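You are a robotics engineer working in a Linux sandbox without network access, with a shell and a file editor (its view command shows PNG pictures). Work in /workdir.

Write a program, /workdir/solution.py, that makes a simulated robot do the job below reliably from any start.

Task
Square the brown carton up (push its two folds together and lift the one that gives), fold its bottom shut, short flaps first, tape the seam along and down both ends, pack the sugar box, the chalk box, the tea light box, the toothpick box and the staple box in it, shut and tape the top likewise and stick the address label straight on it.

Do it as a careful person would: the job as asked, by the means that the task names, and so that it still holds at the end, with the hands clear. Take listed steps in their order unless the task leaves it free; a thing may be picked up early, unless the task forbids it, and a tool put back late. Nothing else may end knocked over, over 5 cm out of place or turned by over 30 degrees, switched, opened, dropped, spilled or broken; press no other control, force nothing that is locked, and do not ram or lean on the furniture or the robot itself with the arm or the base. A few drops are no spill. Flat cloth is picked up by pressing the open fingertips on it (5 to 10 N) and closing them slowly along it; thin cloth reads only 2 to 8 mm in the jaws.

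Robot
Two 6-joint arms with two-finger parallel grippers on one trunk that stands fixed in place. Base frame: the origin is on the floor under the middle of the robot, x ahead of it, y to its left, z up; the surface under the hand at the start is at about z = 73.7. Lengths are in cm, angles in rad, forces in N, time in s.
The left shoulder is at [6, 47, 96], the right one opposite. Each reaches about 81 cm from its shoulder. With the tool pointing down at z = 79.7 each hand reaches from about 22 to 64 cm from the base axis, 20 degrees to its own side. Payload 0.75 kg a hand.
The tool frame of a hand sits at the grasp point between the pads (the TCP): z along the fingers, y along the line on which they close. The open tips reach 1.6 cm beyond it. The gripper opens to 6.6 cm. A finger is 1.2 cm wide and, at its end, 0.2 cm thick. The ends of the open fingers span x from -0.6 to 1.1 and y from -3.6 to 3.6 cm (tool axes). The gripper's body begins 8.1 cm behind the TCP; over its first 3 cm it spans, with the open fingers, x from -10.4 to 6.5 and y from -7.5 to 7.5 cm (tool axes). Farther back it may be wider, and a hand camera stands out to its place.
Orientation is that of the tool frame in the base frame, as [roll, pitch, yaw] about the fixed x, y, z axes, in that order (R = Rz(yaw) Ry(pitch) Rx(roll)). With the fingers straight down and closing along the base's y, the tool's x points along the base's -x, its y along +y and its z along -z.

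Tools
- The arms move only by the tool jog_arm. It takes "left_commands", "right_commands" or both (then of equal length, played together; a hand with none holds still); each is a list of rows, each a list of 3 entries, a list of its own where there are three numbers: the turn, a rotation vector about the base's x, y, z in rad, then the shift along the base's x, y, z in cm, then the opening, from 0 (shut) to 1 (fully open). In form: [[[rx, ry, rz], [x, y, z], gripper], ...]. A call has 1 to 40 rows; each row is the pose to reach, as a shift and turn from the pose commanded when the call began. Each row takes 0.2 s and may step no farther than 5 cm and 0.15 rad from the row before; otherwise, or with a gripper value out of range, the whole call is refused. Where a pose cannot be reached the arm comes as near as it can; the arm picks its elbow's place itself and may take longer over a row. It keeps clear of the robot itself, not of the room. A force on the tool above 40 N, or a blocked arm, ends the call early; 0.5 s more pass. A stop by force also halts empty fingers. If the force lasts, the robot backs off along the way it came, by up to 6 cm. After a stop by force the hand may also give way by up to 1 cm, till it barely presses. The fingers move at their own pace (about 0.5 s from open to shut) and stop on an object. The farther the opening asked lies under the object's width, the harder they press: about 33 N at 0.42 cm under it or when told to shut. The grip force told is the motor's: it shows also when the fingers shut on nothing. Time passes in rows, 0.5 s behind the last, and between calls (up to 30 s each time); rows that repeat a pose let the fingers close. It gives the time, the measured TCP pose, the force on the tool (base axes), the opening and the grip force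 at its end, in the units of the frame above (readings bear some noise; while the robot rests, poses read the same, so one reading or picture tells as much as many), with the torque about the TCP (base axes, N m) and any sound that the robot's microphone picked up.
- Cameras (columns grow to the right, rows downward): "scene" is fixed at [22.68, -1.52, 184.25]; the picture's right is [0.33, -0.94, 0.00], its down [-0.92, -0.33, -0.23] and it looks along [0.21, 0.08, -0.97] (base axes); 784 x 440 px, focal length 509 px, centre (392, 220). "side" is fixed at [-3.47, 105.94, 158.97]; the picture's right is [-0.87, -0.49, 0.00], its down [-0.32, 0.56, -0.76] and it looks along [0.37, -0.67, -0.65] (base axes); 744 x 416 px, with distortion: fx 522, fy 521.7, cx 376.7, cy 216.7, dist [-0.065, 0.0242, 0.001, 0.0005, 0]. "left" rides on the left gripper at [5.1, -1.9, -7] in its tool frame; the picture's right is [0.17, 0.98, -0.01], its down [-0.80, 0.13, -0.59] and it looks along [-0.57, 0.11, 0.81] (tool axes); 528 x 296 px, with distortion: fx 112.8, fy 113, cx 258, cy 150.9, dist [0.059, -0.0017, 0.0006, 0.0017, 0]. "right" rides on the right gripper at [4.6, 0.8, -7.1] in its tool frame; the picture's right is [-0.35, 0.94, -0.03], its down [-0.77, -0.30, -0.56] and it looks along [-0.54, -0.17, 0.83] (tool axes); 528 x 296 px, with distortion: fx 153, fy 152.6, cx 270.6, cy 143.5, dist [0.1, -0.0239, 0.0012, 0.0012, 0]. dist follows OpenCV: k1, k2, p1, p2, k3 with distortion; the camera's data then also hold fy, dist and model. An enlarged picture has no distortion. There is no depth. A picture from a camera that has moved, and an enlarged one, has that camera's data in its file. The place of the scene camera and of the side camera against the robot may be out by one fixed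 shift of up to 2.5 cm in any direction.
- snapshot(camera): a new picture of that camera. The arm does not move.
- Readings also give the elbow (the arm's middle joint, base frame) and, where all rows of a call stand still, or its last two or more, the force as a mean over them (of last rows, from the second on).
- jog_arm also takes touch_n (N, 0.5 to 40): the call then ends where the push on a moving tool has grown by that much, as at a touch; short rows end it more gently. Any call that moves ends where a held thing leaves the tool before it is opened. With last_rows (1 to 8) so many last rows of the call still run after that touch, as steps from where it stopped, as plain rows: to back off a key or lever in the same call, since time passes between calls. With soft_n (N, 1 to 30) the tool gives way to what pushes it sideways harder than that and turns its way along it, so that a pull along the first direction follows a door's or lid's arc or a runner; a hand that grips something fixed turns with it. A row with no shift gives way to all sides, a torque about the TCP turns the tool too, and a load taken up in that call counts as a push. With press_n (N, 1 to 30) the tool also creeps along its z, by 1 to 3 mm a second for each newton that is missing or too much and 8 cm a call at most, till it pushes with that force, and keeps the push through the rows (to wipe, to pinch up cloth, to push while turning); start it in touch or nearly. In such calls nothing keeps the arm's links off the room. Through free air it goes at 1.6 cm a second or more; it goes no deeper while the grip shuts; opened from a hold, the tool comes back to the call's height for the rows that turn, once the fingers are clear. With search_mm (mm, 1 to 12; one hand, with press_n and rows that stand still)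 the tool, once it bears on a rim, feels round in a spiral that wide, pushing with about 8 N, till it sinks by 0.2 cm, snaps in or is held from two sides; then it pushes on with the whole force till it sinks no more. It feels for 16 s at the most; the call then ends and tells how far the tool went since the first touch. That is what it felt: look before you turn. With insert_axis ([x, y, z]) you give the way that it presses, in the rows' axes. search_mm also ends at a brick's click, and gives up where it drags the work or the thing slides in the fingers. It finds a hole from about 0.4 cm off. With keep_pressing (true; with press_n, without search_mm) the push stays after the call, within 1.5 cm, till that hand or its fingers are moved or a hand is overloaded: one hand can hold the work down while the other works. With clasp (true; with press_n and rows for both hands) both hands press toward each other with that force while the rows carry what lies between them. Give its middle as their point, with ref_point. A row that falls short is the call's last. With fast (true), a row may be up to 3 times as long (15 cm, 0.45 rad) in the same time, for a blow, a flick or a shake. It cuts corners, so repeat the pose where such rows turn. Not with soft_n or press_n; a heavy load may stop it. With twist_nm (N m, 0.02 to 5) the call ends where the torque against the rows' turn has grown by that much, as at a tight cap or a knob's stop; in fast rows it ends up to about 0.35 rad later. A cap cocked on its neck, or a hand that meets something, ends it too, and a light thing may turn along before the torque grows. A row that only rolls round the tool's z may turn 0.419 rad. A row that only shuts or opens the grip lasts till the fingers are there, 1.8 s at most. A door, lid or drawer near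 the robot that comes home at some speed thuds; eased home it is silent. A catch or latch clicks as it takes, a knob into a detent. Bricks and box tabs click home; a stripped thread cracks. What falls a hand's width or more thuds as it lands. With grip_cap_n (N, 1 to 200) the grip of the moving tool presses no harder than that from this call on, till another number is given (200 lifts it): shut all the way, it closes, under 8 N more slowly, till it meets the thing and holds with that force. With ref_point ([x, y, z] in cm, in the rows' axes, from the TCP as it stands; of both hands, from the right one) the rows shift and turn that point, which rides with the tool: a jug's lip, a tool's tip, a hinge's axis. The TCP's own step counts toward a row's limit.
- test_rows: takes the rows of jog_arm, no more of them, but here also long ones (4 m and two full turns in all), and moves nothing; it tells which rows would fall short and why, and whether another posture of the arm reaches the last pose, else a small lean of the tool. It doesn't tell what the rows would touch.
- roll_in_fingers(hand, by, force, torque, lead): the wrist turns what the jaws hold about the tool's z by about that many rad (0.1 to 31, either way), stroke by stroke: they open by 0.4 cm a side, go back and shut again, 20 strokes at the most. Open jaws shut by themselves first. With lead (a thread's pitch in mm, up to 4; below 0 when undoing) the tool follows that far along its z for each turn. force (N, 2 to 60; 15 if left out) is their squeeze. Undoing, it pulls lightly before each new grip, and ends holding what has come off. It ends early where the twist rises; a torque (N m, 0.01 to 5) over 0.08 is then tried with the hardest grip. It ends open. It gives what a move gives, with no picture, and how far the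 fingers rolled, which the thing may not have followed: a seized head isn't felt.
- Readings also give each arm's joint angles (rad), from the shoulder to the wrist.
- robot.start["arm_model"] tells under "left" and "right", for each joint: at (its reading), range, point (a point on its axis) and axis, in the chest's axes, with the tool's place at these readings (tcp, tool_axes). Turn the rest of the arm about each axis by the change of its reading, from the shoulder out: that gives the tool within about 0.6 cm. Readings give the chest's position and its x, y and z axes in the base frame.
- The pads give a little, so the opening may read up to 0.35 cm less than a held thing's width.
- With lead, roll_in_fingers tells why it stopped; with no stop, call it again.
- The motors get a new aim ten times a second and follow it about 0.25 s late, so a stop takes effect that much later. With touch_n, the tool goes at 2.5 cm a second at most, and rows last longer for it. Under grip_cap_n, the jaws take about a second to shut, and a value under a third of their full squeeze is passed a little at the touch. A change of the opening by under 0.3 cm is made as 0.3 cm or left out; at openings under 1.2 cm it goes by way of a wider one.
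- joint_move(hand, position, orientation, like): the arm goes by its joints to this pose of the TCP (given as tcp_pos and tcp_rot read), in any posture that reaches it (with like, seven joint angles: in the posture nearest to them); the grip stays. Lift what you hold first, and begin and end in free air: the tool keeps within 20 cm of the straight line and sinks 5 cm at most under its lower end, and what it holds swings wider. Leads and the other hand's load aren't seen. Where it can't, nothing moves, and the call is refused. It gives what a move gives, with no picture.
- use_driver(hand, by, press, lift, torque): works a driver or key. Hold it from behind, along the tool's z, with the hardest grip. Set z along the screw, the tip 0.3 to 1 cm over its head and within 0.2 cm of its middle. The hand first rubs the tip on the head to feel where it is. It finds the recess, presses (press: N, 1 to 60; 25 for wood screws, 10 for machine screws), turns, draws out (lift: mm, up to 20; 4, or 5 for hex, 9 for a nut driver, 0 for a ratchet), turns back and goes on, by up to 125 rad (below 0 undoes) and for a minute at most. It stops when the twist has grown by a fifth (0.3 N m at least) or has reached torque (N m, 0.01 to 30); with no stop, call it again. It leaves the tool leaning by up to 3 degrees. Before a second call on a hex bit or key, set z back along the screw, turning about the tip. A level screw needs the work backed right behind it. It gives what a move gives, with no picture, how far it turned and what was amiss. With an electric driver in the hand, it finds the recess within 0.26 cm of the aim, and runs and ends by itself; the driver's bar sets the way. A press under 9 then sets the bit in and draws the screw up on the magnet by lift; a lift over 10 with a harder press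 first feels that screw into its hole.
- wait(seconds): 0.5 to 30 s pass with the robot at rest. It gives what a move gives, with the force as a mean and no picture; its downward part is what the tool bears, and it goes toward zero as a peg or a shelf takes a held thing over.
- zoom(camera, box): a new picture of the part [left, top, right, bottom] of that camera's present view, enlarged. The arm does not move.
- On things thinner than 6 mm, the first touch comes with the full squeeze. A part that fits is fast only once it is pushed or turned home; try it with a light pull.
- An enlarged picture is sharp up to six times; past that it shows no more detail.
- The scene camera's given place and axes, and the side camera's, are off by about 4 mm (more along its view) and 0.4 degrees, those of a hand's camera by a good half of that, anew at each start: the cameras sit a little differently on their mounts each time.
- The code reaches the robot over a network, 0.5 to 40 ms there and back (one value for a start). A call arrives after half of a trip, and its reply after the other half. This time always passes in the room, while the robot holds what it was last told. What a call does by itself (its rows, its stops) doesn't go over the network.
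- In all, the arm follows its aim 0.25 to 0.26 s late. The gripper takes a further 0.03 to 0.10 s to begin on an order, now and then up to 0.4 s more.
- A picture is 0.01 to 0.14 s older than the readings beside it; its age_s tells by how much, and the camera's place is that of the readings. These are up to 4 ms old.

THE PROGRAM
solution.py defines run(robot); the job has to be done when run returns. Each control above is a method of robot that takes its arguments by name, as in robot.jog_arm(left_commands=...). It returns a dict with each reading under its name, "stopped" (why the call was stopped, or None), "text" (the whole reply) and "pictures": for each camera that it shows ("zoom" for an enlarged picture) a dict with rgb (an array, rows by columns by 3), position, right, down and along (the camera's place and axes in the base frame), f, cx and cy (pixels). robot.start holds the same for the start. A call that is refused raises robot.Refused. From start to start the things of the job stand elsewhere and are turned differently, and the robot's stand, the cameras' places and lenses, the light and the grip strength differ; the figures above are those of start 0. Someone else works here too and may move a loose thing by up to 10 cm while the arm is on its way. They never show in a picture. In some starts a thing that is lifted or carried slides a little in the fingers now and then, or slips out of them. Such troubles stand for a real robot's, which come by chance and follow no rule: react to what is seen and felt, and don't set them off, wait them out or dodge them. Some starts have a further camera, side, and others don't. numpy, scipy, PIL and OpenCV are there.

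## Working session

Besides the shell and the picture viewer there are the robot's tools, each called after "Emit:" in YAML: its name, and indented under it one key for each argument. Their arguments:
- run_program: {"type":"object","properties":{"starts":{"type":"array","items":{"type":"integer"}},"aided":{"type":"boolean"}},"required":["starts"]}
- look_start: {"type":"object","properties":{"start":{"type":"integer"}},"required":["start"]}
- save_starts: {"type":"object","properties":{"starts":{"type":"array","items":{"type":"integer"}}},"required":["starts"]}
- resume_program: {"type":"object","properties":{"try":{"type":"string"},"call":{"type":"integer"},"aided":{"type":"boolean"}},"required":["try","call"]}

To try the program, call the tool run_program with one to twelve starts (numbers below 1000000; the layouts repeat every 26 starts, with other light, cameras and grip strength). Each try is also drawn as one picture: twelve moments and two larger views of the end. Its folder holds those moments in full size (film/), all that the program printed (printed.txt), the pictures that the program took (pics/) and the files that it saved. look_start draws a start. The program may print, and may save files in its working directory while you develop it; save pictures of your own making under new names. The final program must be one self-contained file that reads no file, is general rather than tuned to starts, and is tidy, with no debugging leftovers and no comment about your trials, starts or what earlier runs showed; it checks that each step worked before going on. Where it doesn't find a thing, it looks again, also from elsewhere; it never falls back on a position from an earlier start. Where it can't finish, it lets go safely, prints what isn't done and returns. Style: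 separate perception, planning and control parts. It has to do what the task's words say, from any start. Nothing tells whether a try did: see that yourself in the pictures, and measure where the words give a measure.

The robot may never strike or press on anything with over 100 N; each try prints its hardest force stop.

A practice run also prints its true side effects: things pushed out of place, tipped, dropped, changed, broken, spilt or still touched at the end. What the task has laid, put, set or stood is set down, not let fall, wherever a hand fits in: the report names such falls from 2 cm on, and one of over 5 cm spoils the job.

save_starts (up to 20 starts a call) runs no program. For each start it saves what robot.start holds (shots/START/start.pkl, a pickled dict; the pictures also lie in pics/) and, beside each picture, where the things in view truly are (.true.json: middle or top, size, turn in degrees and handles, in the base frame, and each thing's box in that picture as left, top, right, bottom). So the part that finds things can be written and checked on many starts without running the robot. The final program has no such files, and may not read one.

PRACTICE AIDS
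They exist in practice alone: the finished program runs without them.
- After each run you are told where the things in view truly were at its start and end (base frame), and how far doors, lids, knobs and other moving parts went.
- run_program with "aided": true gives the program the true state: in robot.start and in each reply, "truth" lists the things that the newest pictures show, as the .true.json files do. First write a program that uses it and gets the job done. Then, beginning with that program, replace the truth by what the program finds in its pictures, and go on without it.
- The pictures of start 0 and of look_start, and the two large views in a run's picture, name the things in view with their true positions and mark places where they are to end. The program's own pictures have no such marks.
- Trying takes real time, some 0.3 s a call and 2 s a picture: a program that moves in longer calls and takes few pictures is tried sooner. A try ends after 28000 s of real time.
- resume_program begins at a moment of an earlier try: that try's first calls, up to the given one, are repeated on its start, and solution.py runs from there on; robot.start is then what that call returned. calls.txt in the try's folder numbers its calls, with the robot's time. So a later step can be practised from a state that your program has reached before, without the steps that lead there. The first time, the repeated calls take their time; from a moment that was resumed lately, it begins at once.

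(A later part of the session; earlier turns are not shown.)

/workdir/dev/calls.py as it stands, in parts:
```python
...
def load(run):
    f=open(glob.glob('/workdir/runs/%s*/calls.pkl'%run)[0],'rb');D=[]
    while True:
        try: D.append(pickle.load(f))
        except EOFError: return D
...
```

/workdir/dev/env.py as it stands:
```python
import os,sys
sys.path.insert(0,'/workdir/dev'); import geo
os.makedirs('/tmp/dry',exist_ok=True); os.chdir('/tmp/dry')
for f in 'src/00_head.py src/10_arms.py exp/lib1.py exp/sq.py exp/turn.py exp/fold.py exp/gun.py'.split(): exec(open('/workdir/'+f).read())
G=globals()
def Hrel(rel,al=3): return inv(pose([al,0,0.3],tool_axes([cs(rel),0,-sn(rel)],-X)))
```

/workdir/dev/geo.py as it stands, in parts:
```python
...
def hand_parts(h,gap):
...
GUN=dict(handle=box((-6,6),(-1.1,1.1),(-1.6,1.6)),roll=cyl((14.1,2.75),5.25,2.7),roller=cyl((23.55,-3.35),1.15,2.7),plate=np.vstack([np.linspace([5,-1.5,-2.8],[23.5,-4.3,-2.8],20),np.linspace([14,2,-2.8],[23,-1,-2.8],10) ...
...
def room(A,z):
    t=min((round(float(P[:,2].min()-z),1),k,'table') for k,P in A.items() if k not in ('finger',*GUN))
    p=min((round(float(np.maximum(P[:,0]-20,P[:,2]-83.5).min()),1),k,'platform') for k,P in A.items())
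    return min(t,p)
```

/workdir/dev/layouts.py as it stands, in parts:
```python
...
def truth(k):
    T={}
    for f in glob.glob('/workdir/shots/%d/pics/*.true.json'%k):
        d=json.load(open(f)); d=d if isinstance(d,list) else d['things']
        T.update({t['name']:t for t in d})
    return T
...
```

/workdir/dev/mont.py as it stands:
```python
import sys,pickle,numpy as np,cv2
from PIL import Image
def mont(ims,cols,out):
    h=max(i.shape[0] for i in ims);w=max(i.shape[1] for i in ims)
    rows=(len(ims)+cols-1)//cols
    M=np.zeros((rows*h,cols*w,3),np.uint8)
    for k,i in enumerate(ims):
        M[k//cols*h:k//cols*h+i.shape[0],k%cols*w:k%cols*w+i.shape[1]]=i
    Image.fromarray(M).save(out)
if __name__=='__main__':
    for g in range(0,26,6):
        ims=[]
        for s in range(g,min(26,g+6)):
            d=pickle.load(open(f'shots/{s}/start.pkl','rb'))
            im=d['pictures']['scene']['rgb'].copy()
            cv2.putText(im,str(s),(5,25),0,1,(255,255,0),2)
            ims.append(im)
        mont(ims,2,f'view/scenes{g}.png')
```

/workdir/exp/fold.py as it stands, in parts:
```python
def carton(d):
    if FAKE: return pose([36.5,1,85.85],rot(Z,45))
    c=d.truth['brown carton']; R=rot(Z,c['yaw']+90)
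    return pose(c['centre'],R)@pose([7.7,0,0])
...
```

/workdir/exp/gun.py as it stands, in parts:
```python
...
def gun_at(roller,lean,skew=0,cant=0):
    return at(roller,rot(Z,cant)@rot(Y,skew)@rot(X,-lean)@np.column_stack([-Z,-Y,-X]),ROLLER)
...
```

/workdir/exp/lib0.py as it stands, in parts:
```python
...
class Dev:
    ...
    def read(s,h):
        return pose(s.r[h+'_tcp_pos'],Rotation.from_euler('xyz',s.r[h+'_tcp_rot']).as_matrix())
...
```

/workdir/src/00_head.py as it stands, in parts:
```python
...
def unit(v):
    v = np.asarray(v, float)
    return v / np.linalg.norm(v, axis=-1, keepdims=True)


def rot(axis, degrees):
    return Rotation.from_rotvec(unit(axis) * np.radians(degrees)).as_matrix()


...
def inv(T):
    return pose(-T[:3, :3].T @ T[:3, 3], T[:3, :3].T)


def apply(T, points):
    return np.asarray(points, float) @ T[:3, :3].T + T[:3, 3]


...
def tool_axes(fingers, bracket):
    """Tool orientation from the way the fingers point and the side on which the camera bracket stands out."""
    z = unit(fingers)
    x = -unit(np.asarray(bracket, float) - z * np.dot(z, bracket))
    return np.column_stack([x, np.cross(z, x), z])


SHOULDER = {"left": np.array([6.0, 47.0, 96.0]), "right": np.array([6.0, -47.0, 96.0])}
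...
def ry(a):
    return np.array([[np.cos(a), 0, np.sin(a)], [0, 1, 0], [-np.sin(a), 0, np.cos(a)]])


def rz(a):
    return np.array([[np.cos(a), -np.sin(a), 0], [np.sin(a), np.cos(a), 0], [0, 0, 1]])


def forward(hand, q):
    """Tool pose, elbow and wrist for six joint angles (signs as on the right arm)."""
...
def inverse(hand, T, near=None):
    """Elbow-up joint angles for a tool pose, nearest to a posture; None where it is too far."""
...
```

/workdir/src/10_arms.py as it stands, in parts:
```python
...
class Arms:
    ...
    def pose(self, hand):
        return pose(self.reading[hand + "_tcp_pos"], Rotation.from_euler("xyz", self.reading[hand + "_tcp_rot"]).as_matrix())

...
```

```bash
cd /workdir
sed -i 's/P\[:,0\]-20,P\[:,2\]-83.5/P[:,0]-17.5,P[:,2]-83.6/' dev/geo.py
cat >> dev/env.py <<'E'
def torque(h,T,H=None):
    q=inverse(h,T)
    if q is None: return 99
    T,e,w=forward(h,q); S=SHOULDER[h]; u=rz(q[0])@X
    return (7.8*((S+e)/2-S)+6.9*((e+w)/2-S)+9.8*(apply(T,[-1,0,-12])-S)+(0 if H is None else 3*(apply(T@H,[12,1.5,0])-S)))@u/100
E
cat > /tmp/s.py <<'E'
exec(open('/workdir/dev/env.py').read())
hp=geo.hand_parts('right',2.2)
for rel in (95,110,125,140):
  H=Hrel(rel); parts=dict(hp); parts.update({k:apply(H,P) for k,P in geo.GUN.items()})
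  for lean,skew in ((88,5),(88,15)):
    out=[]
    for psi in (30,40,50,60):
        K=pose([0,0,73.2+5.3],rot(Z,psi)); T=K@gun_at([0,12.3,0.5],lean,skew)@inv(H); need=(-99,'')
        for k,P in parts.items():
            Q=apply(T,P); Q=Q[Q[:,2]<85]
            if len(Q): need=max(need,(19-Q[:,0].min(),k))
        cy=20
        while torque('right',pose([need[0],cy,0])@T,H)>11.1: cy-=0.5
        q=inverse('right',pose([need[0],cy,0])@T)
        out.append('%d:(%.0f,%.0f)%s %.1f'%(psi,need[0],cy,need[1][:4],q[4]))
    print(rel,lean,skew,*out)
E
python3 /tmp/s.py
```

```text
95 88 5 30:(56,-18)wris 0.9 40:(58,-13)wris 0.8 50:(61,-8)brac 0.8 60:(63,-3)brac 0.8
95 88 15 30:(52,-17)brac 0.7 40:(57,-14)brac 0.6 50:(60,-8)brac 0.6 60:(63,-4)brac 0.6
110 88 5 30:(53,-16)brac 0.8 40:(56,-12)brac 0.8 50:(59,-7)brac 0.8 60:(60,-2)brac 0.9
110 88 15 30:(51,-15)brac 0.6 40:(55,-12)brac 0.6 50:(58,-8)brac 0.6 60:(60,-2)brac 0.6
125 88 5 30:(51,-14)brac 0.8 40:(54,-10)brac 0.8 50:(56,-6)brac 0.9 60:(57,-2)brac 1.0
125 88 15 30:(50,-14)brac 0.6 40:(53,-10)brac 0.7 50:(55,-6)brac 0.7 60:(57,-2)brac 0.8
140 88 5 30:(48,-14)brac 0.9 40:(51,-10)brac 0.9 50:(53,-6)brac 1.0 60:(56,-3)hand 1.1
140 88 15 30:(48,-14)brac 0.7 40:(50,-10)brac 0.8 50:(52,-7)brac 0.9 60:(56,-4)hand 1.0
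```

```bash
cd /workdir && sed -i 's/((88,5),(88,15))/((88,19),(92,24))/; s/(30,40,50,60)/(25,35,45,55)/' /tmp/s.py && python3 /tmp/s.py
```

```text
95 88 19 25:(47,-18)brac 0.8 35:(52,-14)brac 0.6 45:(57,-10)brac 0.5 55:(60,-6)brac 0.5
95 92 24 25:(49,-20)brac 0.7 35:(54,-16)brac 0.5 45:(58,-12)brac 0.4 55:(61,-6)brac 0.4
110 88 19 25:(45,-16)brac 0.6 35:(50,-12)brac 0.5 45:(54,-8)brac 0.5 55:(56,-4)brac 0.5
110 92 24 25:(47,-17)brac 0.5 35:(52,-14)brac 0.4 45:(56,-10)brac 0.4 55:(58,-6)brac 0.4
125 88 19 25:(44,-14)brac 0.6 35:(48,-11)brac 0.5 45:(51,-8)brac 0.6 55:(53,-4)hand 0.7
125 92 24 25:(45,-15)brac 0.4 35:(50,-12)brac 0.4 45:(53,-9)brac 0.5 55:(55,-5)brac 0.6
140 88 19 25:(43,-14)brac 0.7 35:(47,-11)brac 0.7 45:(49,-8)brac 0.8 55:(53,-6)hand 0.9
140 92 24 25:(43,-14)brac 0.6 35:(47,-12)brac 0.6 45:(49,-8)brac 0.7 55:(54,-6)hand 0.9
```

```bash
cd /workdir
cat > /tmp/s.py <<'E'
import sys,pickle,numpy as np,cv2
sys.path.insert(0,'/workdir/dev'); from layouts import truth
np.set_printoptions(precision=2,suppress=True,linewidth=200)
for k in range(26):
    S=pickle.load(open('/workdir/shots/%d/start.pkl'%k,'rb')); p=S['pictures']['scene']; im=p['rgb']
    g=np.array([[x,y,74] for x in range(30,75,2) for y in range(-55,55,2)])-p['position']; z=g@p['along']
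    u=(p['cx']+p['f']*(g@p['right'])/z).astype(int); v=(p['cy']+p['f']*(g@p['down'])/z).astype(int); m=(u>=0)&(u<im.shape[1])&(v>=0)&(v<im.shape[0])
    print(k,np.round(p['position']).astype(int),int(p['f']),im.shape[:2],np.round(p.get('dist',[0])[0],2),np.median(im[v[m],u[m]],0).astype(int),'%.2f'%m.mean(),'S' if 'side' in S['pictures'] else '-',end=' | ' if k%2==0 else '\n')
E
python3 /tmp/s.py
```

```text
0 [ 23  -2 184] 509 (440, 784) 0 [92 94 84] 1.00 S | 1 [ 26  17 182] 568 (440, 784) 0 [78 80 78] 0.98 S
2 [ 15  19 183] 604 (440, 784) 0 [104  93  79] 1.00 S | 3 [ -7   3 210] 604 (440, 784) 0 [90 87 86] 1.00 S
4 [ 22  23 217] 604 (440, 784) 0 [112 110 118] 1.00 S | 5 [  5  10 214] 604 (440, 784) 0 [109 101  98] 1.00 S
6 [  2  29 215] 604 (440, 784) 0 [122 104 105] 1.00 S | 7 [  0   8 221] 604 (440, 784) 0 [81 80 76] 1.00 S
8 [  0  27 213] 604 (440, 784) 0 [92 89 81] 1.00 S | 9 [ -6 -13 211] 604 (440, 784) 0 [95 84 79] 1.00 S
10 [ 29   1 182] 541 (440, 784) 0 [74 78 73] 1.00 S | 11 [ 29  25 186] 504 (440, 784) 0 [99 93 85] 0.99 S
12 [  6  13 215] 604 (440, 784) 0 [106  93  89] 1.00 S | 13 [ 24  12 181] 456 (440, 784) 0 [96 92 85] 0.99 S
14 [ 11  37 215] 604 (440, 784) 0 [93 87 83] 1.00 S | 15 [ 18  15 181] 604 (440, 784) 0 [86 80 71] 0.98 S
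16 [ 12   3 216] 604 (440, 784) 0 [108  98  88] 1.00 S | 17 [  6  16 216] 604 (440, 784) 0 [95 89 70] 1.00 S
18 [ 30  30 179] 546 (440, 784) 0 [87 86 80] 0.95 S | 19 [ 13  -9 214] 604 (440, 784) 0 [91 87 81] 1.00 S
20 [ 29 -11 187] 604 (440, 784) 0 [76 81 73] 1.00 S | 21 [ 52 -23 219] 604 (440, 784) 0 [74 71 65] 1.00 S
22 [  1  16 213] 604 (440, 784) 0 [91 90 85] 1.00 S | 23 [ -3  -3 220] 604 (440, 784) 0 [76 74 64] 1.00 S
24 [  7  14 180] 604 (440, 784) 0 [98 95 87] 1.00 S | 25 [ 16  21 179] 408 (440, 784) 0 [108  97  96] 1.00 S
```

```bash
cd /workdir && cat > /tmp/s.py <<'E'
import sys,pickle,numpy as np,cv2,collections
sys.path.insert(0,'/workdir/dev'); from layouts import truth
exec(open('/workdir/src/00_head.py').read())
np.set_printoptions(precision=2,suppress=True,linewidth=200)
D=collections.defaultdict(list); sizes=collections.defaultdict(set)
for k in range(26):
    S=pickle.load(open('/workdir/shots/%d/start.pkl'%k,'rb')); p=S['pictures']['scene']; im=p['rgb'].astype('f4'); T=truth(k)
    def px(g):
        g=np.array(g)-p['position']; z=g@p['along']; return np.c_[p['cx']+p['f']*(g@p['right'])/z,p['cy']+p['f']*(g@p['down'])/z].astype(np.int32)
    def reg(g):
        m=np.zeros(im.shape[:2],'u1'); cv2.fillConvexPoly(m,cv2.convexHull(px(g)),1); return m>0
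    tb=reg([[30,-55,74],[30,50,74],[70,50,74],[70,-55,74]]); L=im.mean(2); lo,hi=np.percentile(L[tb],[45,85]); w=np.median(im[tb&(L>lo)&(L<hi)],0)
    for _ in range(2):
        hsv=cv2.cvtColor(im/w,cv2.COLOR_RGB2HSV); w=np.median(im[tb&(hsv[...,1]<.2)&(abs(hsv[...,2]-1)<.3)],0)
    hsv=cv2.cvtColor(im/w,cv2.COLOR_RGB2HSV); hsv[...,0]=(hsv[...,0]+60)%360-60
    D['table'].append(np.r_[np.percentile(hsv[tb&(hsv[...,1]<.25)&(hsv[...,2]>.75)&(hsv[...,2]<1.35)][:,1:],95,axis=0),0]); D['dark'].append(np.median(hsv[tb&(hsv[...,2]<.62)],0))
    for n,t in T.items():
        if not(n.endswith('box') or n in('address label','brown carton left wall')): continue
        sizes[n].add(tuple(t['size'])+(round(t['foot_top_z'][1]-t['foot_top_z'][0]),))
        c=np.array(t['centre']); m=reg([c+[x,y,1] for x in(-4,4) for y in(-4,4)]); s=m&(hsv[...,1]>.3)&(hsv[...,2]>.6)
        if n!='address label' and s.sum()>40:
            q=hsv[s]; D[n].append(np.median(q[q[:,1]>=np.percentile(q[:,1],60 if 'box' in n else 0)],0))
        s=m&(hsv[...,1]<.3)&(hsv[...,2]>1.3)
        if s.sum()>40: D['white' if 'box' in n else 'label'].append(np.median(hsv[s],0))
for n,v in D.items(): print(n,len(v),*np.percentile(v,[0,10,50,90,100],axis=0).T,sizes[n] or '')
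print(truth(0)['address label'],truth(0)['sugar box'])
E
python3 /tmp/s.py; ls runs/014_start3/pics | tr '\n' ' ' | sed 's/[0-9a-z_]*.json //g'
```

```text
  File "/tmp/s.py", line 19, in <module>
    sizes[n].add(tuple(t['size'])+(round(t['foot_top_z'][1]-t['foot_top_z'][0]),))
                       ~^^^^^^^^
KeyError: 'size'
```

```bash
cd /workdir && sed -i "s/        sizes\[n\].add/        'size' in t and sizes[n].add/" /tmp/s.py && python3 /tmp/s.py; dev/v.py r=14 c=3 s=0.55 g=0.8 '06[4678]_*' '07*'
```

```text
table 26 [0.03 0.04 0.05 0.07 0.08] [1.06 1.08 1.09 1.13 1.14] [0. 0. 0. 0. 0.] 
dark 26 [ 11.64  19.4   29.62  36.06 152.62] [0.05 0.06 0.08 0.11 0.12] [0.37 0.39 0.43 0.49 0.51] 
sugar box 26 [23.82 23.93 27.73 30.15 32.88] [0.57 0.6  0.66 0.77 0.79] [0.73 1.49 1.64 1.89 2.03] {(10.5, 5.0, 3.6, 4)}
white 123 [14.92 24.5  30.5  37.79 43.69] [0.06 0.08 0.1  0.12 0.14] [1.62 1.79 2.02 2.37 2.68] 
chalk box 25 [ 36.97 111.92 122.14 129.55 130.69] [0.36 0.38 0.42 0.48 0.54] [0.68 0.73 0.84 1.03 1.41] {(8.8, 5.2, 2.2, 2)}
tea light box 26 [-1.32  0.36  5.78 10.08 12.66] [0.43 0.58 0.65 0.76 0.86] [0.86 1.02 1.17 1.38 1.5 ] {(8.2, 4.2, 3.4, 3)}
toothpick box 24 [34.73 37.78 41.23 43.41 46.  ] [0.41 0.57 0.66 0.75 0.76] [0.85 1.07 1.44 1.72 1.93] {(7.0, 4.8, 3.4, 3)}
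staple box 24 [ 24.06 215.46 219.56 220.74 224.68] [0.45 0.47 0.55 0.63 0.65] [0.67 0.78 0.91 1.12 1.22] {(6.6, 4.0, 2.6, 3)}
label 26 [ 9.36 16.5  25.67 33.92 41.27] [0.04 0.05 0.07 0.08 0.08] [1.73 1.83 2.1  2.39 2.56] 
brown carton left wall 26 [24.9  28.46 30.67 33.71 34.5 ] [0.41 0.42 0.45 0.49 0.5 ] [1.   1.06 1.17 1.37 1.58] 
{'name': 'address label', 'centre': [51.0, -40.3, 81.2], 'size': [7.6, 11.4, 0.0], 'yaw': -72.0, 'tilt': 0, 'foot_top_z': [81.2, 81.3]} {'name': 'sugar box', 'centre': [33.9, 26.1, 75.5], 'size': [10.5, 5.0, 3.6], 'yaw': 23.0, 'tilt': 0, 'foot_top_z': [73.7, 77.3], 'box': [182, 34, 225, 93]}
/workdir/runs/014_start3 6
```

View /workdir/view/a.png

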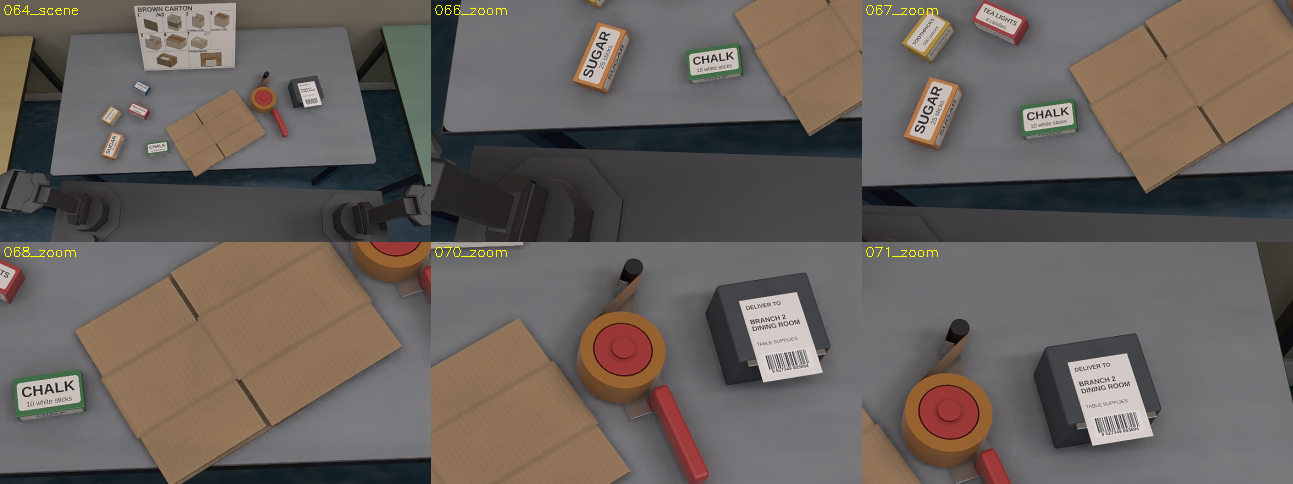

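```bash
cd /workdir && cat > src/15_things.py <<'E'


def cos(degrees):
    return np.cos(np.radians(degrees))


def sin(degrees):
    return np.sin(np.radians(degrees))


def place(x, y, z, yaw):
    return pose([x, y, z], rz(np.radians(yaw)))


def heading(direction):
    return np.degrees(np.arctan2(direction[1], direction[0]))


def wrap(degrees, period=360):
    return (degrees + period / 2) % period - period / 2


def block(x, y, z):
    """Corners of a block; a single number stands for a span from minus to plus that number."""
    x, y, z = (span if np.ndim(span) else (-span, span) for span in (x, y, z))
    return np.array([[a, b, c] for a in x for b in y for c in z], float)


def drum(centre, radius, z):
    return np.array([[centre[0] + radius * cos(a), centre[1] + radius * sin(a), c] for a in range(0, 360, 15) for c in z])


# Boxes have their frame in their middle, x along their length.
BOXES = {"sugar box": ((10.5, 5.0, 3.6), "orange"), "tea light box": ((8.2, 4.2, 3.4), "red"),
         "toothpick box": ((7.0, 4.8, 3.4), "yellow"), "chalk box": ((8.8, 5.2, 2.2), "green"),
         "staple box": ((6.6, 4.0, 2.6), "blue")}

# The tape gun has its frame in the handle's middle, x toward the roller and z away from the side plate.
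GUN_HEIGHT, ROLLER, ROLLER_RADIUS = 2.9, np.array([23.55, -3.35, 0.0]), 1.15
GUN_HANDLE, GUN_ROLL = block(6.0, 1.1, 1.6), drum((14.1, 2.75), 5.25, (-2.4, 2.4))
GUN_HUB, GUN_ROLLER = drum((14.1, 2.75), 3.6, (2.4,)), drum(ROLLER, ROLLER_RADIUS, (-2.6, 2.6))
GUN_PLATE = np.array([[5, -1.2, -2.8], [5, 3, -2.8], [14, 4, -2.8], [23.5, -2.3, -2.8], [23.5, -4.3, -2.8]])

# The label's frame is in its middle, x from its free end into the feeder.
LABEL, LABEL_HEIGHT, FEEDER = block(5.7, 3.8, 0.0), 7.55, block((-2.6, 7.7), 6.3, (-7.5, -0.1))

# The carton's frame is in its middle, y along the seam and z toward the flaps that are being worked on.
HALF_WIDTH, HALF_LENGTH, LONG_HINGE, SHORT_HINGE, FLAP, BOARD = 7.5, 10.5, 5.05, 4.65, 7.6, 0.4
LID = LONG_HINGE + BOARD / 2
FLAT_CARTON = block(12.5, 18.0, (0.0, 1.0))


def box_corners(name):
    return block(*np.array(BOXES[name][0]) / 2)


def carton_panels(upper=(0, 0, 0, 0), lower=True, shear=0.0):
    """Walls and flaps of the opened carton. upper: how far the flaps at +x, +y, -x and -y are folded in, in degrees."""
    panels = []
    for side, angle in enumerate(upper):
        out, half, hinge = (HALF_LENGTH, HALF_WIDTH, SHORT_HINGE) if side % 2 else (HALF_WIDTH, HALF_LENGTH, LONG_HINGE)
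        wall = block((out, out + BOARD), half + BOARD / 2, (-hinge - FLAP * lower, hinge))
        flap = apply(pose([out, 0, hinge], ry(-np.radians(angle))), block((0, BOARD), half - 0.3, (0, FLAP)))
        panels += [panel @ rz(side * np.pi / 2).T @ [[cos(shear), sin(shear), 0], [0, 1, 0], [0, 0, 1]] for panel in (wall, flap)]
    return panels
E
cat > src/20_sight.py <<'E'


def ramp(values, low, high):
    return np.clip((values - low) / (high - low), 0, 1).astype(np.float32)


class View:
    """A picture with its camera, each pixel graded by how much it looks like each colour of the workplace."""

    def __init__(self, picture, shift=np.zeros(3), grey=None):
        self.position = np.asarray(picture["position"]) + shift
        self.axes = np.array([picture["right"], picture["down"], picture["along"]])
        self.focal, self.centre = picture["f"], np.array([picture["cx"], picture["cy"]]) - 0.5
        self.rgb = cv2.GaussianBlur(picture["rgb"].astype(np.float32), (0, 0), 0.7)
        self.shape = self.rgb.shape[:2]
        self.grey = self.table_grey() if grey is None else grey
        hue, depth, light = cv2.split(cv2.cvtColor(self.rgb / self.grey, cv2.COLOR_RGB2HSV))

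        def tint(low, high, least):
            return ramp(np.abs(wrap(hue - (low + high) / 2)), (high - low) / 2 + 3, (high - low) / 2 - 1) \
                * ramp(depth, least - 0.06, least + 0.06) * ramp(light, 0.2, 0.35)

        pale = ramp(depth, 0.29, 0.19)
        self.light = light
        self.colour = {"red": tint(-14, 14, 0.38), "orange": tint(17, 34, 0.54), "yellow": tint(36, 58, 0.48),
                       "green": tint(85, 160, 0.26), "blue": tint(200, 240, 0.3), "brown": tint(19, 44, 0.25),
                       "white": pale * ramp(light, 1.2, 1.45), "dark": ramp(depth, 0.35, 0.25) * ramp(light, 0.75, 0.6),
                       "table": pale * ramp(light, 0.6, 0.78) * ramp(light, 1.45, 1.2)}

    def table_grey(self):
        """The colour of the table top, which fills most of the space in front of the robot."""
        pixels = self.rgb[self.paint([block((30, 70), 52, (74, 74))]) > 0]
        light = pixels.mean(axis=1)
        grey = np.median(pixels[(light >= np.percentile(light, 40)) & (light <= np.percentile(light, 80))], axis=0)
        for _ in range(2):
            share = pixels / grey
            grey = np.median(pixels[(np.ptp(share, axis=1) < 0.2) & (np.abs(share.mean(axis=1) - 1) < 0.3)], axis=0)
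        return grey

    def project(self, points):
        seen = (np.asarray(points) - self.position) @ self.axes.T
        return self.centre + self.focal * seen[..., :2] / np.maximum(seen[..., 2:], 1)

    def on_level(self, pixels, z):
        """The points at a height that show at these pixels."""
        rays = (np.asarray(pixels) - self.centre) / self.focal @ self.axes[:2] + self.axes[2]
        return self.position + rays * (z - self.position[2]) / rays[..., 2:]

    def paint(self, solids):
        """The pixels that convex solids cover."""
        mask = np.zeros(self.shape, np.uint8)
        for solid in solids:
            cv2.fillConvexPoly(mask, cv2.convexHull(np.round(self.project(solid) * 16).astype(np.int32)), 1, shift=4)
        return mask

    def share(self, grades, solids):
        return cv2.mean(grades, self.paint(solids))[0]

    def total(self, grades, solids):
        mask = self.paint(solids)
        return cv2.mean(grades, mask)[0] * cv2.countNonZero(mask)

    def plan(self, grades, z):
        """The grades as seen straight from above, on the cells of the table plan."""
        pixels = self.project(np.dstack([PLAN, np.full(PLAN.shape[:2], z)])).astype(np.float32)
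        return cv2.remap(grades, pixels[..., 0], pixels[..., 1], cv2.INTER_LINEAR)


CELL = 0.25
PLAN = np.dstack(np.meshgrid(np.arange(10, 90, CELL), np.arange(-80, 80, CELL)))


def outline_mask(solids, origin=PLAN[0, 0], shape=PLAN.shape[:2]):
    """The cells of a plan that convex solids cover."""
    mask = np.zeros(shape, np.uint8)
    for solid in solids:
        cv2.fillConvexPoly(mask, cv2.convexHull(np.round((solid[:, :2] - origin) / CELL * 16).astype(np.int32)), 1, shift=4)
    return mask


def stencil(solids, yaw):
    """The turned outline of solids round the middle cell of a small plan."""
    cells = int(np.linalg.norm(np.vstack(solids)[:, :2], axis=1).max() / CELL) + 2
    turned = [solid @ rz(np.radians(yaw)).T for solid in solids]
    return outline_mask(turned, -cells * CELL, (2 * cells + 1,) * 2).astype(np.float32)


def coverage(plan, solids, yaw):
    """For each cell, the mean of a plan under the solids if they stood there."""
    kernel = stencil(solids, yaw)
    return cv2.filter2D(plan, -1, kernel / kernel.sum(), borderType=cv2.BORDER_CONSTANT)


def search(parts, yaws):
    """The match, place and yaw at which all parts of a thing, each a plan of its colour and solids, match best."""
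    found = []
    for yaw in yaws:
        match = np.prod([np.maximum(coverage(plan, solids, yaw), 0) for plan, solids in parts], axis=0)
        cell = np.unravel_index(match.argmax(), match.shape)
        found.append((match[cell] ** (1 / len(parts)), *PLAN[cell], yaw))
    return max(found)


def climb(score, start, steps, rounds=2):
    """The numbers near the start that give the highest score."""
    best, steps = np.array(start, float), np.array(steps, float)
    for lap in range(rounds):
        simplex = np.vstack([np.zeros(len(best)), np.eye(len(best)) * (-0.5) ** lap])
        best = best + steps * optimize.minimize(lambda u: -score(*(best + u * steps)), simplex[0], method="Nelder-Mead",
                                                options={"initial_simplex": simplex, "xatol": 0.03, "fatol": np.inf}).x
    return best


def moved(T, solids):
    return [apply(T, solid) for solid in solids]


def rim(x, y, width):
    """Four strips along the inside of a rectangle's edge."""
    return [block((s * x, s * (x - width)), y, 0) for s in (1, -1)] + [block(x, (s * y, s * (y - width)), 0) for s in (1, -1)]


def spot_box(view, name, table, top):
    """The rough pose of a box on the part of the plan marked in top: a white panel in a frame of the box's colour."""
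    (length, width, height), colour = BOXES[name]
    own, white = (view.plan(view.colour[kind], table + height) * top for kind in (colour, "white"))
    match, x, y, yaw = search([(own, rim(length / 2, width / 2, 0.5)), (white, [block(length / 2 - 0.8, width / 2 - 0.8, 0)]),
                               (1 - np.maximum(own, white), rim(length / 2 + 2, width / 2 + 2, 1))], range(0, 180, 10))
    return place(x, y, table + height / 2, yaw) if match > 0.42 else None


def fit_box(view, name, guess):
    own = view.colour[BOXES[name][1]]
    grades, corners = 2 * own + 1.5 * view.colour["white"] + view.colour["dark"] - 1, box_corners(name)

    def T(x, y, yaw):
        return pose(guess[:3, 3] + [x, y, 0], rz(np.radians(yaw)) @ guess[:3, :3])

    found = T(*climb(lambda *p: view.total(grades, [apply(T(*p), corners)]), [0, 0, 0], [0.6, 0.6, 6]))
    return found if view.share(own, [apply(found, corners)]) > 0.15 and view.share(grades, [apply(found, corners)]) > 0.2 else None


def spot_flat_carton(view, table):
    plan = view.plan(view.colour["brown"] * (1 - view.colour["orange"]) * ramp(view.light, 0.6, 0.8), table + 1)
    match, x, y, yaw = search([(plan, [FLAT_CARTON]), (1 - plan, rim(15, 20.5, 2))], range(-90, 90, 5))
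    return place(x, y, table, yaw) if match > 0.7 else None


def fit_flat_carton(view, guess):
    """The flat carton's pose, with the height that its size in the picture gives."""
    grades, ray = 2 * view.colour["brown"] - view.colour["orange"] - 1, unit(guess[:3, 3] - view.position)

    def T(x, y, yaw, farther):
        return pose(farther * ray) @ guess @ place(x, y, 0, yaw)

    return T(*climb(lambda *p: view.total(grades, [apply(T(*p), FLAT_CARTON)]), [0, 0, 0, 0], [0.7, 0.7, 3, 2], 3))


def spot_gun(view, table):
    red, orange = (view.plan(view.colour[kind], table + 5) for kind in ("red", "orange"))
    match, x, y, yaw = search([(red, [GUN_HANDLE]), (red, [GUN_HUB]), (np.maximum(red, orange), [GUN_ROLL])], range(-180, 180, 6))
    return place(x, y, table + GUN_HEIGHT, yaw) if match > 0.6 else None


def gun_match(view):
    """A function that tells how well the picture shows the tape gun at a pose."""
    red = 2 * view.colour["red"] + view.colour["dark"] - 1
    roll = red + 2 * np.maximum(view.colour["orange"], view.colour["yellow"])
    return lambda T: 2 * view.total(red, [apply(T, GUN_HANDLE)]) + view.total(roll, [apply(T, GUN_ROLL)])


def fit_lying_gun(view, guess):
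    match, middle = gun_match(view), pose([9, 0, 0])

    def T(x, y, yaw):
        return guess @ middle @ place(x, y, 0, yaw) @ inv(middle)

    found = T(*climb(lambda *p: match(T(*p)), [0, 0, 0], [0.6, 0.6, 4]))
    return found if view.share(view.colour["red"], moved(found, [GUN_HANDLE, GUN_HUB])) > 0.6 else None


def spot_label(view, table):
    white, dark = (view.plan(view.colour[kind], table + LABEL_HEIGHT) for kind in ("white", "dark"))
    beside = [block((-2, 7), (4.3 * s, 5.8 * s), 0) for s in (1, -1)] + [block((6.2, 7.3), 5, 0)]
    match, x, y, yaw = search([(white, [LABEL]), (dark, beside)], range(-84, 90, 6))
    return place(x, y, table + LABEL_HEIGHT, yaw) if match > 0.55 else None


def fit_label(view, guess):
    grades = 2 * view.colour["white"] - 0.7
    return guess @ place(*np.insert(climb(lambda x, y, yaw: view.total(grades, [apply(guess @ place(x, y, 0, yaw), LABEL)]),
                                          [0, 0, 0], [0.6, 0.6, 4]), 2, 0))


def spot_table(view, table):
    """The cells of the plan that lie on the table top, and those of them on which nothing shows."""
    bare = cv2.morphologyEx((view.plan(view.colour["table"] * (view.light > 0.75), table) > 0.5).astype(np.uint8),
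                            cv2.MORPH_OPEN, np.ones((7, 7))) * (PLAN[..., 0] > 18)
    parts = ndimage.label(bare)[0]
    main = parts == np.bincount(parts[parts > 0]).argmax()
    return outline_mask([PLAN[main]]), bare
E
cat > dev/env.py <<'E'
import os,sys,glob,pickle,json
sys.path.insert(0,'/workdir/dev'); import geo
from layouts import truth
from PIL import Image
for f in sorted(glob.glob('/workdir/src/*.py')): exec(compile(open(f).read(),f,'exec'))
np.set_printoptions(precision=2,suppress=True,linewidth=200)
G=globals()
def Hrel(rel,al=3): return inv(pose([al,0,0.3],tool_axes([cos(rel),0,-sin(rel)],-X)))
def loadpic(f):
    p=json.load(open(f[:-4]+'.json')); p['rgb']=np.array(Image.open(f).convert('RGB')); return p
def show(ims,cols=None,s=1):
    from mont import mont
    mont([cv2.resize(i,None,fx=s,fy=s,interpolation=cv2.INTER_AREA) for i in ims],cols or len(ims),'/workdir/view/a.png')
def draw(v,solids,im=None,col=(0,255,0)):
    im=(255*(v.rgb/255)**.75).astype('u1') if im is None else im
    for s in solids: cv2.polylines(im,[cv2.convexHull(np.round(v.project(s)*16).astype(np.int32))],True,col,1,cv2.LINE_AA,4)
    return im
E
cat > /tmp/s.py <<'E'
exec(open('/workdir/dev/env.py').read())
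import time
for k in range(26):
    t0=time.time(); S=pickle.load(open('/workdir/shots/%d/start.pkl'%k,'rb')); T=truth(k); v=View(S['pictures']['scene']); z=T['sugar box']['foot_top_z'][0]
    top,bare=spot_table(v,z); E=[];miss=[]
    for n in list(BOXES)+['address label']:
        g=spot_box(v,n,z,top) if n in BOXES else spot_label(v,z)
        if g is not None: g=fit_box(v,n,g) if n in BOXES else fit_label(v,g)
        if g is None: miss.append(n[:3]); continue
        E.append([*(g[:2,3]-T[n]['centre'][:2]),wrap(heading(g[:3,0])-T[n]['yaw'],90)])
    E=np.array(E); m=np.median(E,0); print(k,m.round(1),abs(E-m).max(0).round(1),*miss,'%.0fs'%(time.time()-t0),end=' | ' if k%2==0 else '\n')
print(json.load(open('/workdir/runs/014_start3/pics/068_zoom.json')))
E
python3 /tmp/s.py
```

```text
0 [-0.4 -0.  -0.1] [0.2 0.4 3.1] too 3s | 1 [ 1.4  0.8 -0.1] [0.4 1.4 2.4] sug 3s
2 [-0.6 -2.  -0.4] [0. 0. 0.] sug tea too cha sta 2s | 3 [ 0.8  1.4 -2.2] [0.2 0.3 2.1] sug too cha sta 2s
4 [ 0.4 -1.5  1.1] [0. 0. 0.] sug tea too cha sta 2s | 5 [ 0.9 -0.1 -0.7] [0. 0. 0.] sug tea too cha sta 2s
6 [ 0.5 -1.1 -0.2] [0.1 0.4 1. ] sug too cha sta 3s | 7 [ 0.8  0.3 -1.2] [1.4 0.3 1.9] sug too cha sta 3s
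8 [-0.8 -0.9  0.7] [0.8 0.3 4. ] sug too sta 3s | 9 [ 0.9  0.7 -1.1] [0.  0.3 1.5] sug tea cha sta 3s
10 [0.  0.4 0.3] [0.2 0.9 2.1] 3s | 11 [ 1.  -1.  -1.1] [0.6 1.2 3.6] sug 3s
12 [ 0.6 -0.6 -1.3] [0.5 0.1 0.6] sug too cha sta 2s | 13 [0.4 1.  0.5] [0.2 0.5 2.9] 3s
14 [1.6 0.1 0.9] [0. 0. 0.] sug tea too cha sta 2s | 15 [ 1.1 -0.2  0.6] [0.4 0.7 1.1] 3s
16 [-0.4 -1.5  0.1] [0.1 0.3 0.5] sug too cha sta 3s | 17 [ 0.2  0.4 -0.4] [0.5 0.3 0.3] sug too cha sta 3s
18 [-0.1 -0.8  0.9] [1.8 0.6 4.8] sug 3s | 19 [0.2 0.5 0.1] [0.1 0.6 1. ] sug 3s
20 [ 0.7  0.3 -0.2] [0.2 0.9 1.9] sug 3s | 21 [0.7 0.4 0.1] [0.  0.2 0.5] sug tea too sta 3s
22 [-0.2 -0.8 -0. ] [0.2 0.5 2.5] sug too cha 3s | 23 [ 0.9 -1.1 -0.5] [0.2 0.4 1.9] sug too cha 3s
24 [ 0.5 -0.8  1. ] [0.4 1.  1.1] sug tea too cha 3s | 25 [ 0.4  0.2 -1.2] [0.3 0.5 1.4] sug tea too 3s
{'position': [-7.04, 2.85, 210.07], 'right': [0.0312, -0.9995, 0.0], 'down': [-0.925, -0.0289, -0.379], 'along': [0.3788, 0.0118, -0.9254], 'f': 1970.0, 'cx': 432.7, 'cy': 117.3, 'age_s': 0.084}
```

```bash
cd /workdir && cat > /tmp/s.py <<'E'
exec(open('/workdir/dev/env.py').read())
for k in range(26):
    T=truth(k)
    for n in BOXES:
        c=np.array(T[n]['centre']); best=None
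        for roll in sorted(range(-40,41,2),key=abs):
            for pitch in sorted(range(-35,36,5),key=abs):
                f=rot(Z,T[n]['yaw'])@rot(X,roll)@rot(Y,pitch)@-Z
                if np.linalg.norm(c-21.6*f-SHOULDER['left'])<58.8: best=(roll,pitch); break
            if best: break
        if best is None or abs(best[0])>3: print(k,n[:5],c[:2].round(),best,end='; ')
E
python3 /tmp/s.py
```

```text
2 chalk [68. 23.] (-22, 0); 4 chalk [63. 22.] (4, 25); 7 tooth [61. 16.] (-14, 0); 8 tooth [67. 27.] (-16, 0); 10 tooth [68. 36.] (10, 0); 10 stapl [67. 16.] (-26, 0); 16 sugar [67. 18.] (-16, 35); 18 chalk [66. 15.] (-26, 0); 21 tooth [33. -6.] (-4, 0); 21 chalk [59.  3.] (28, 0); 
```

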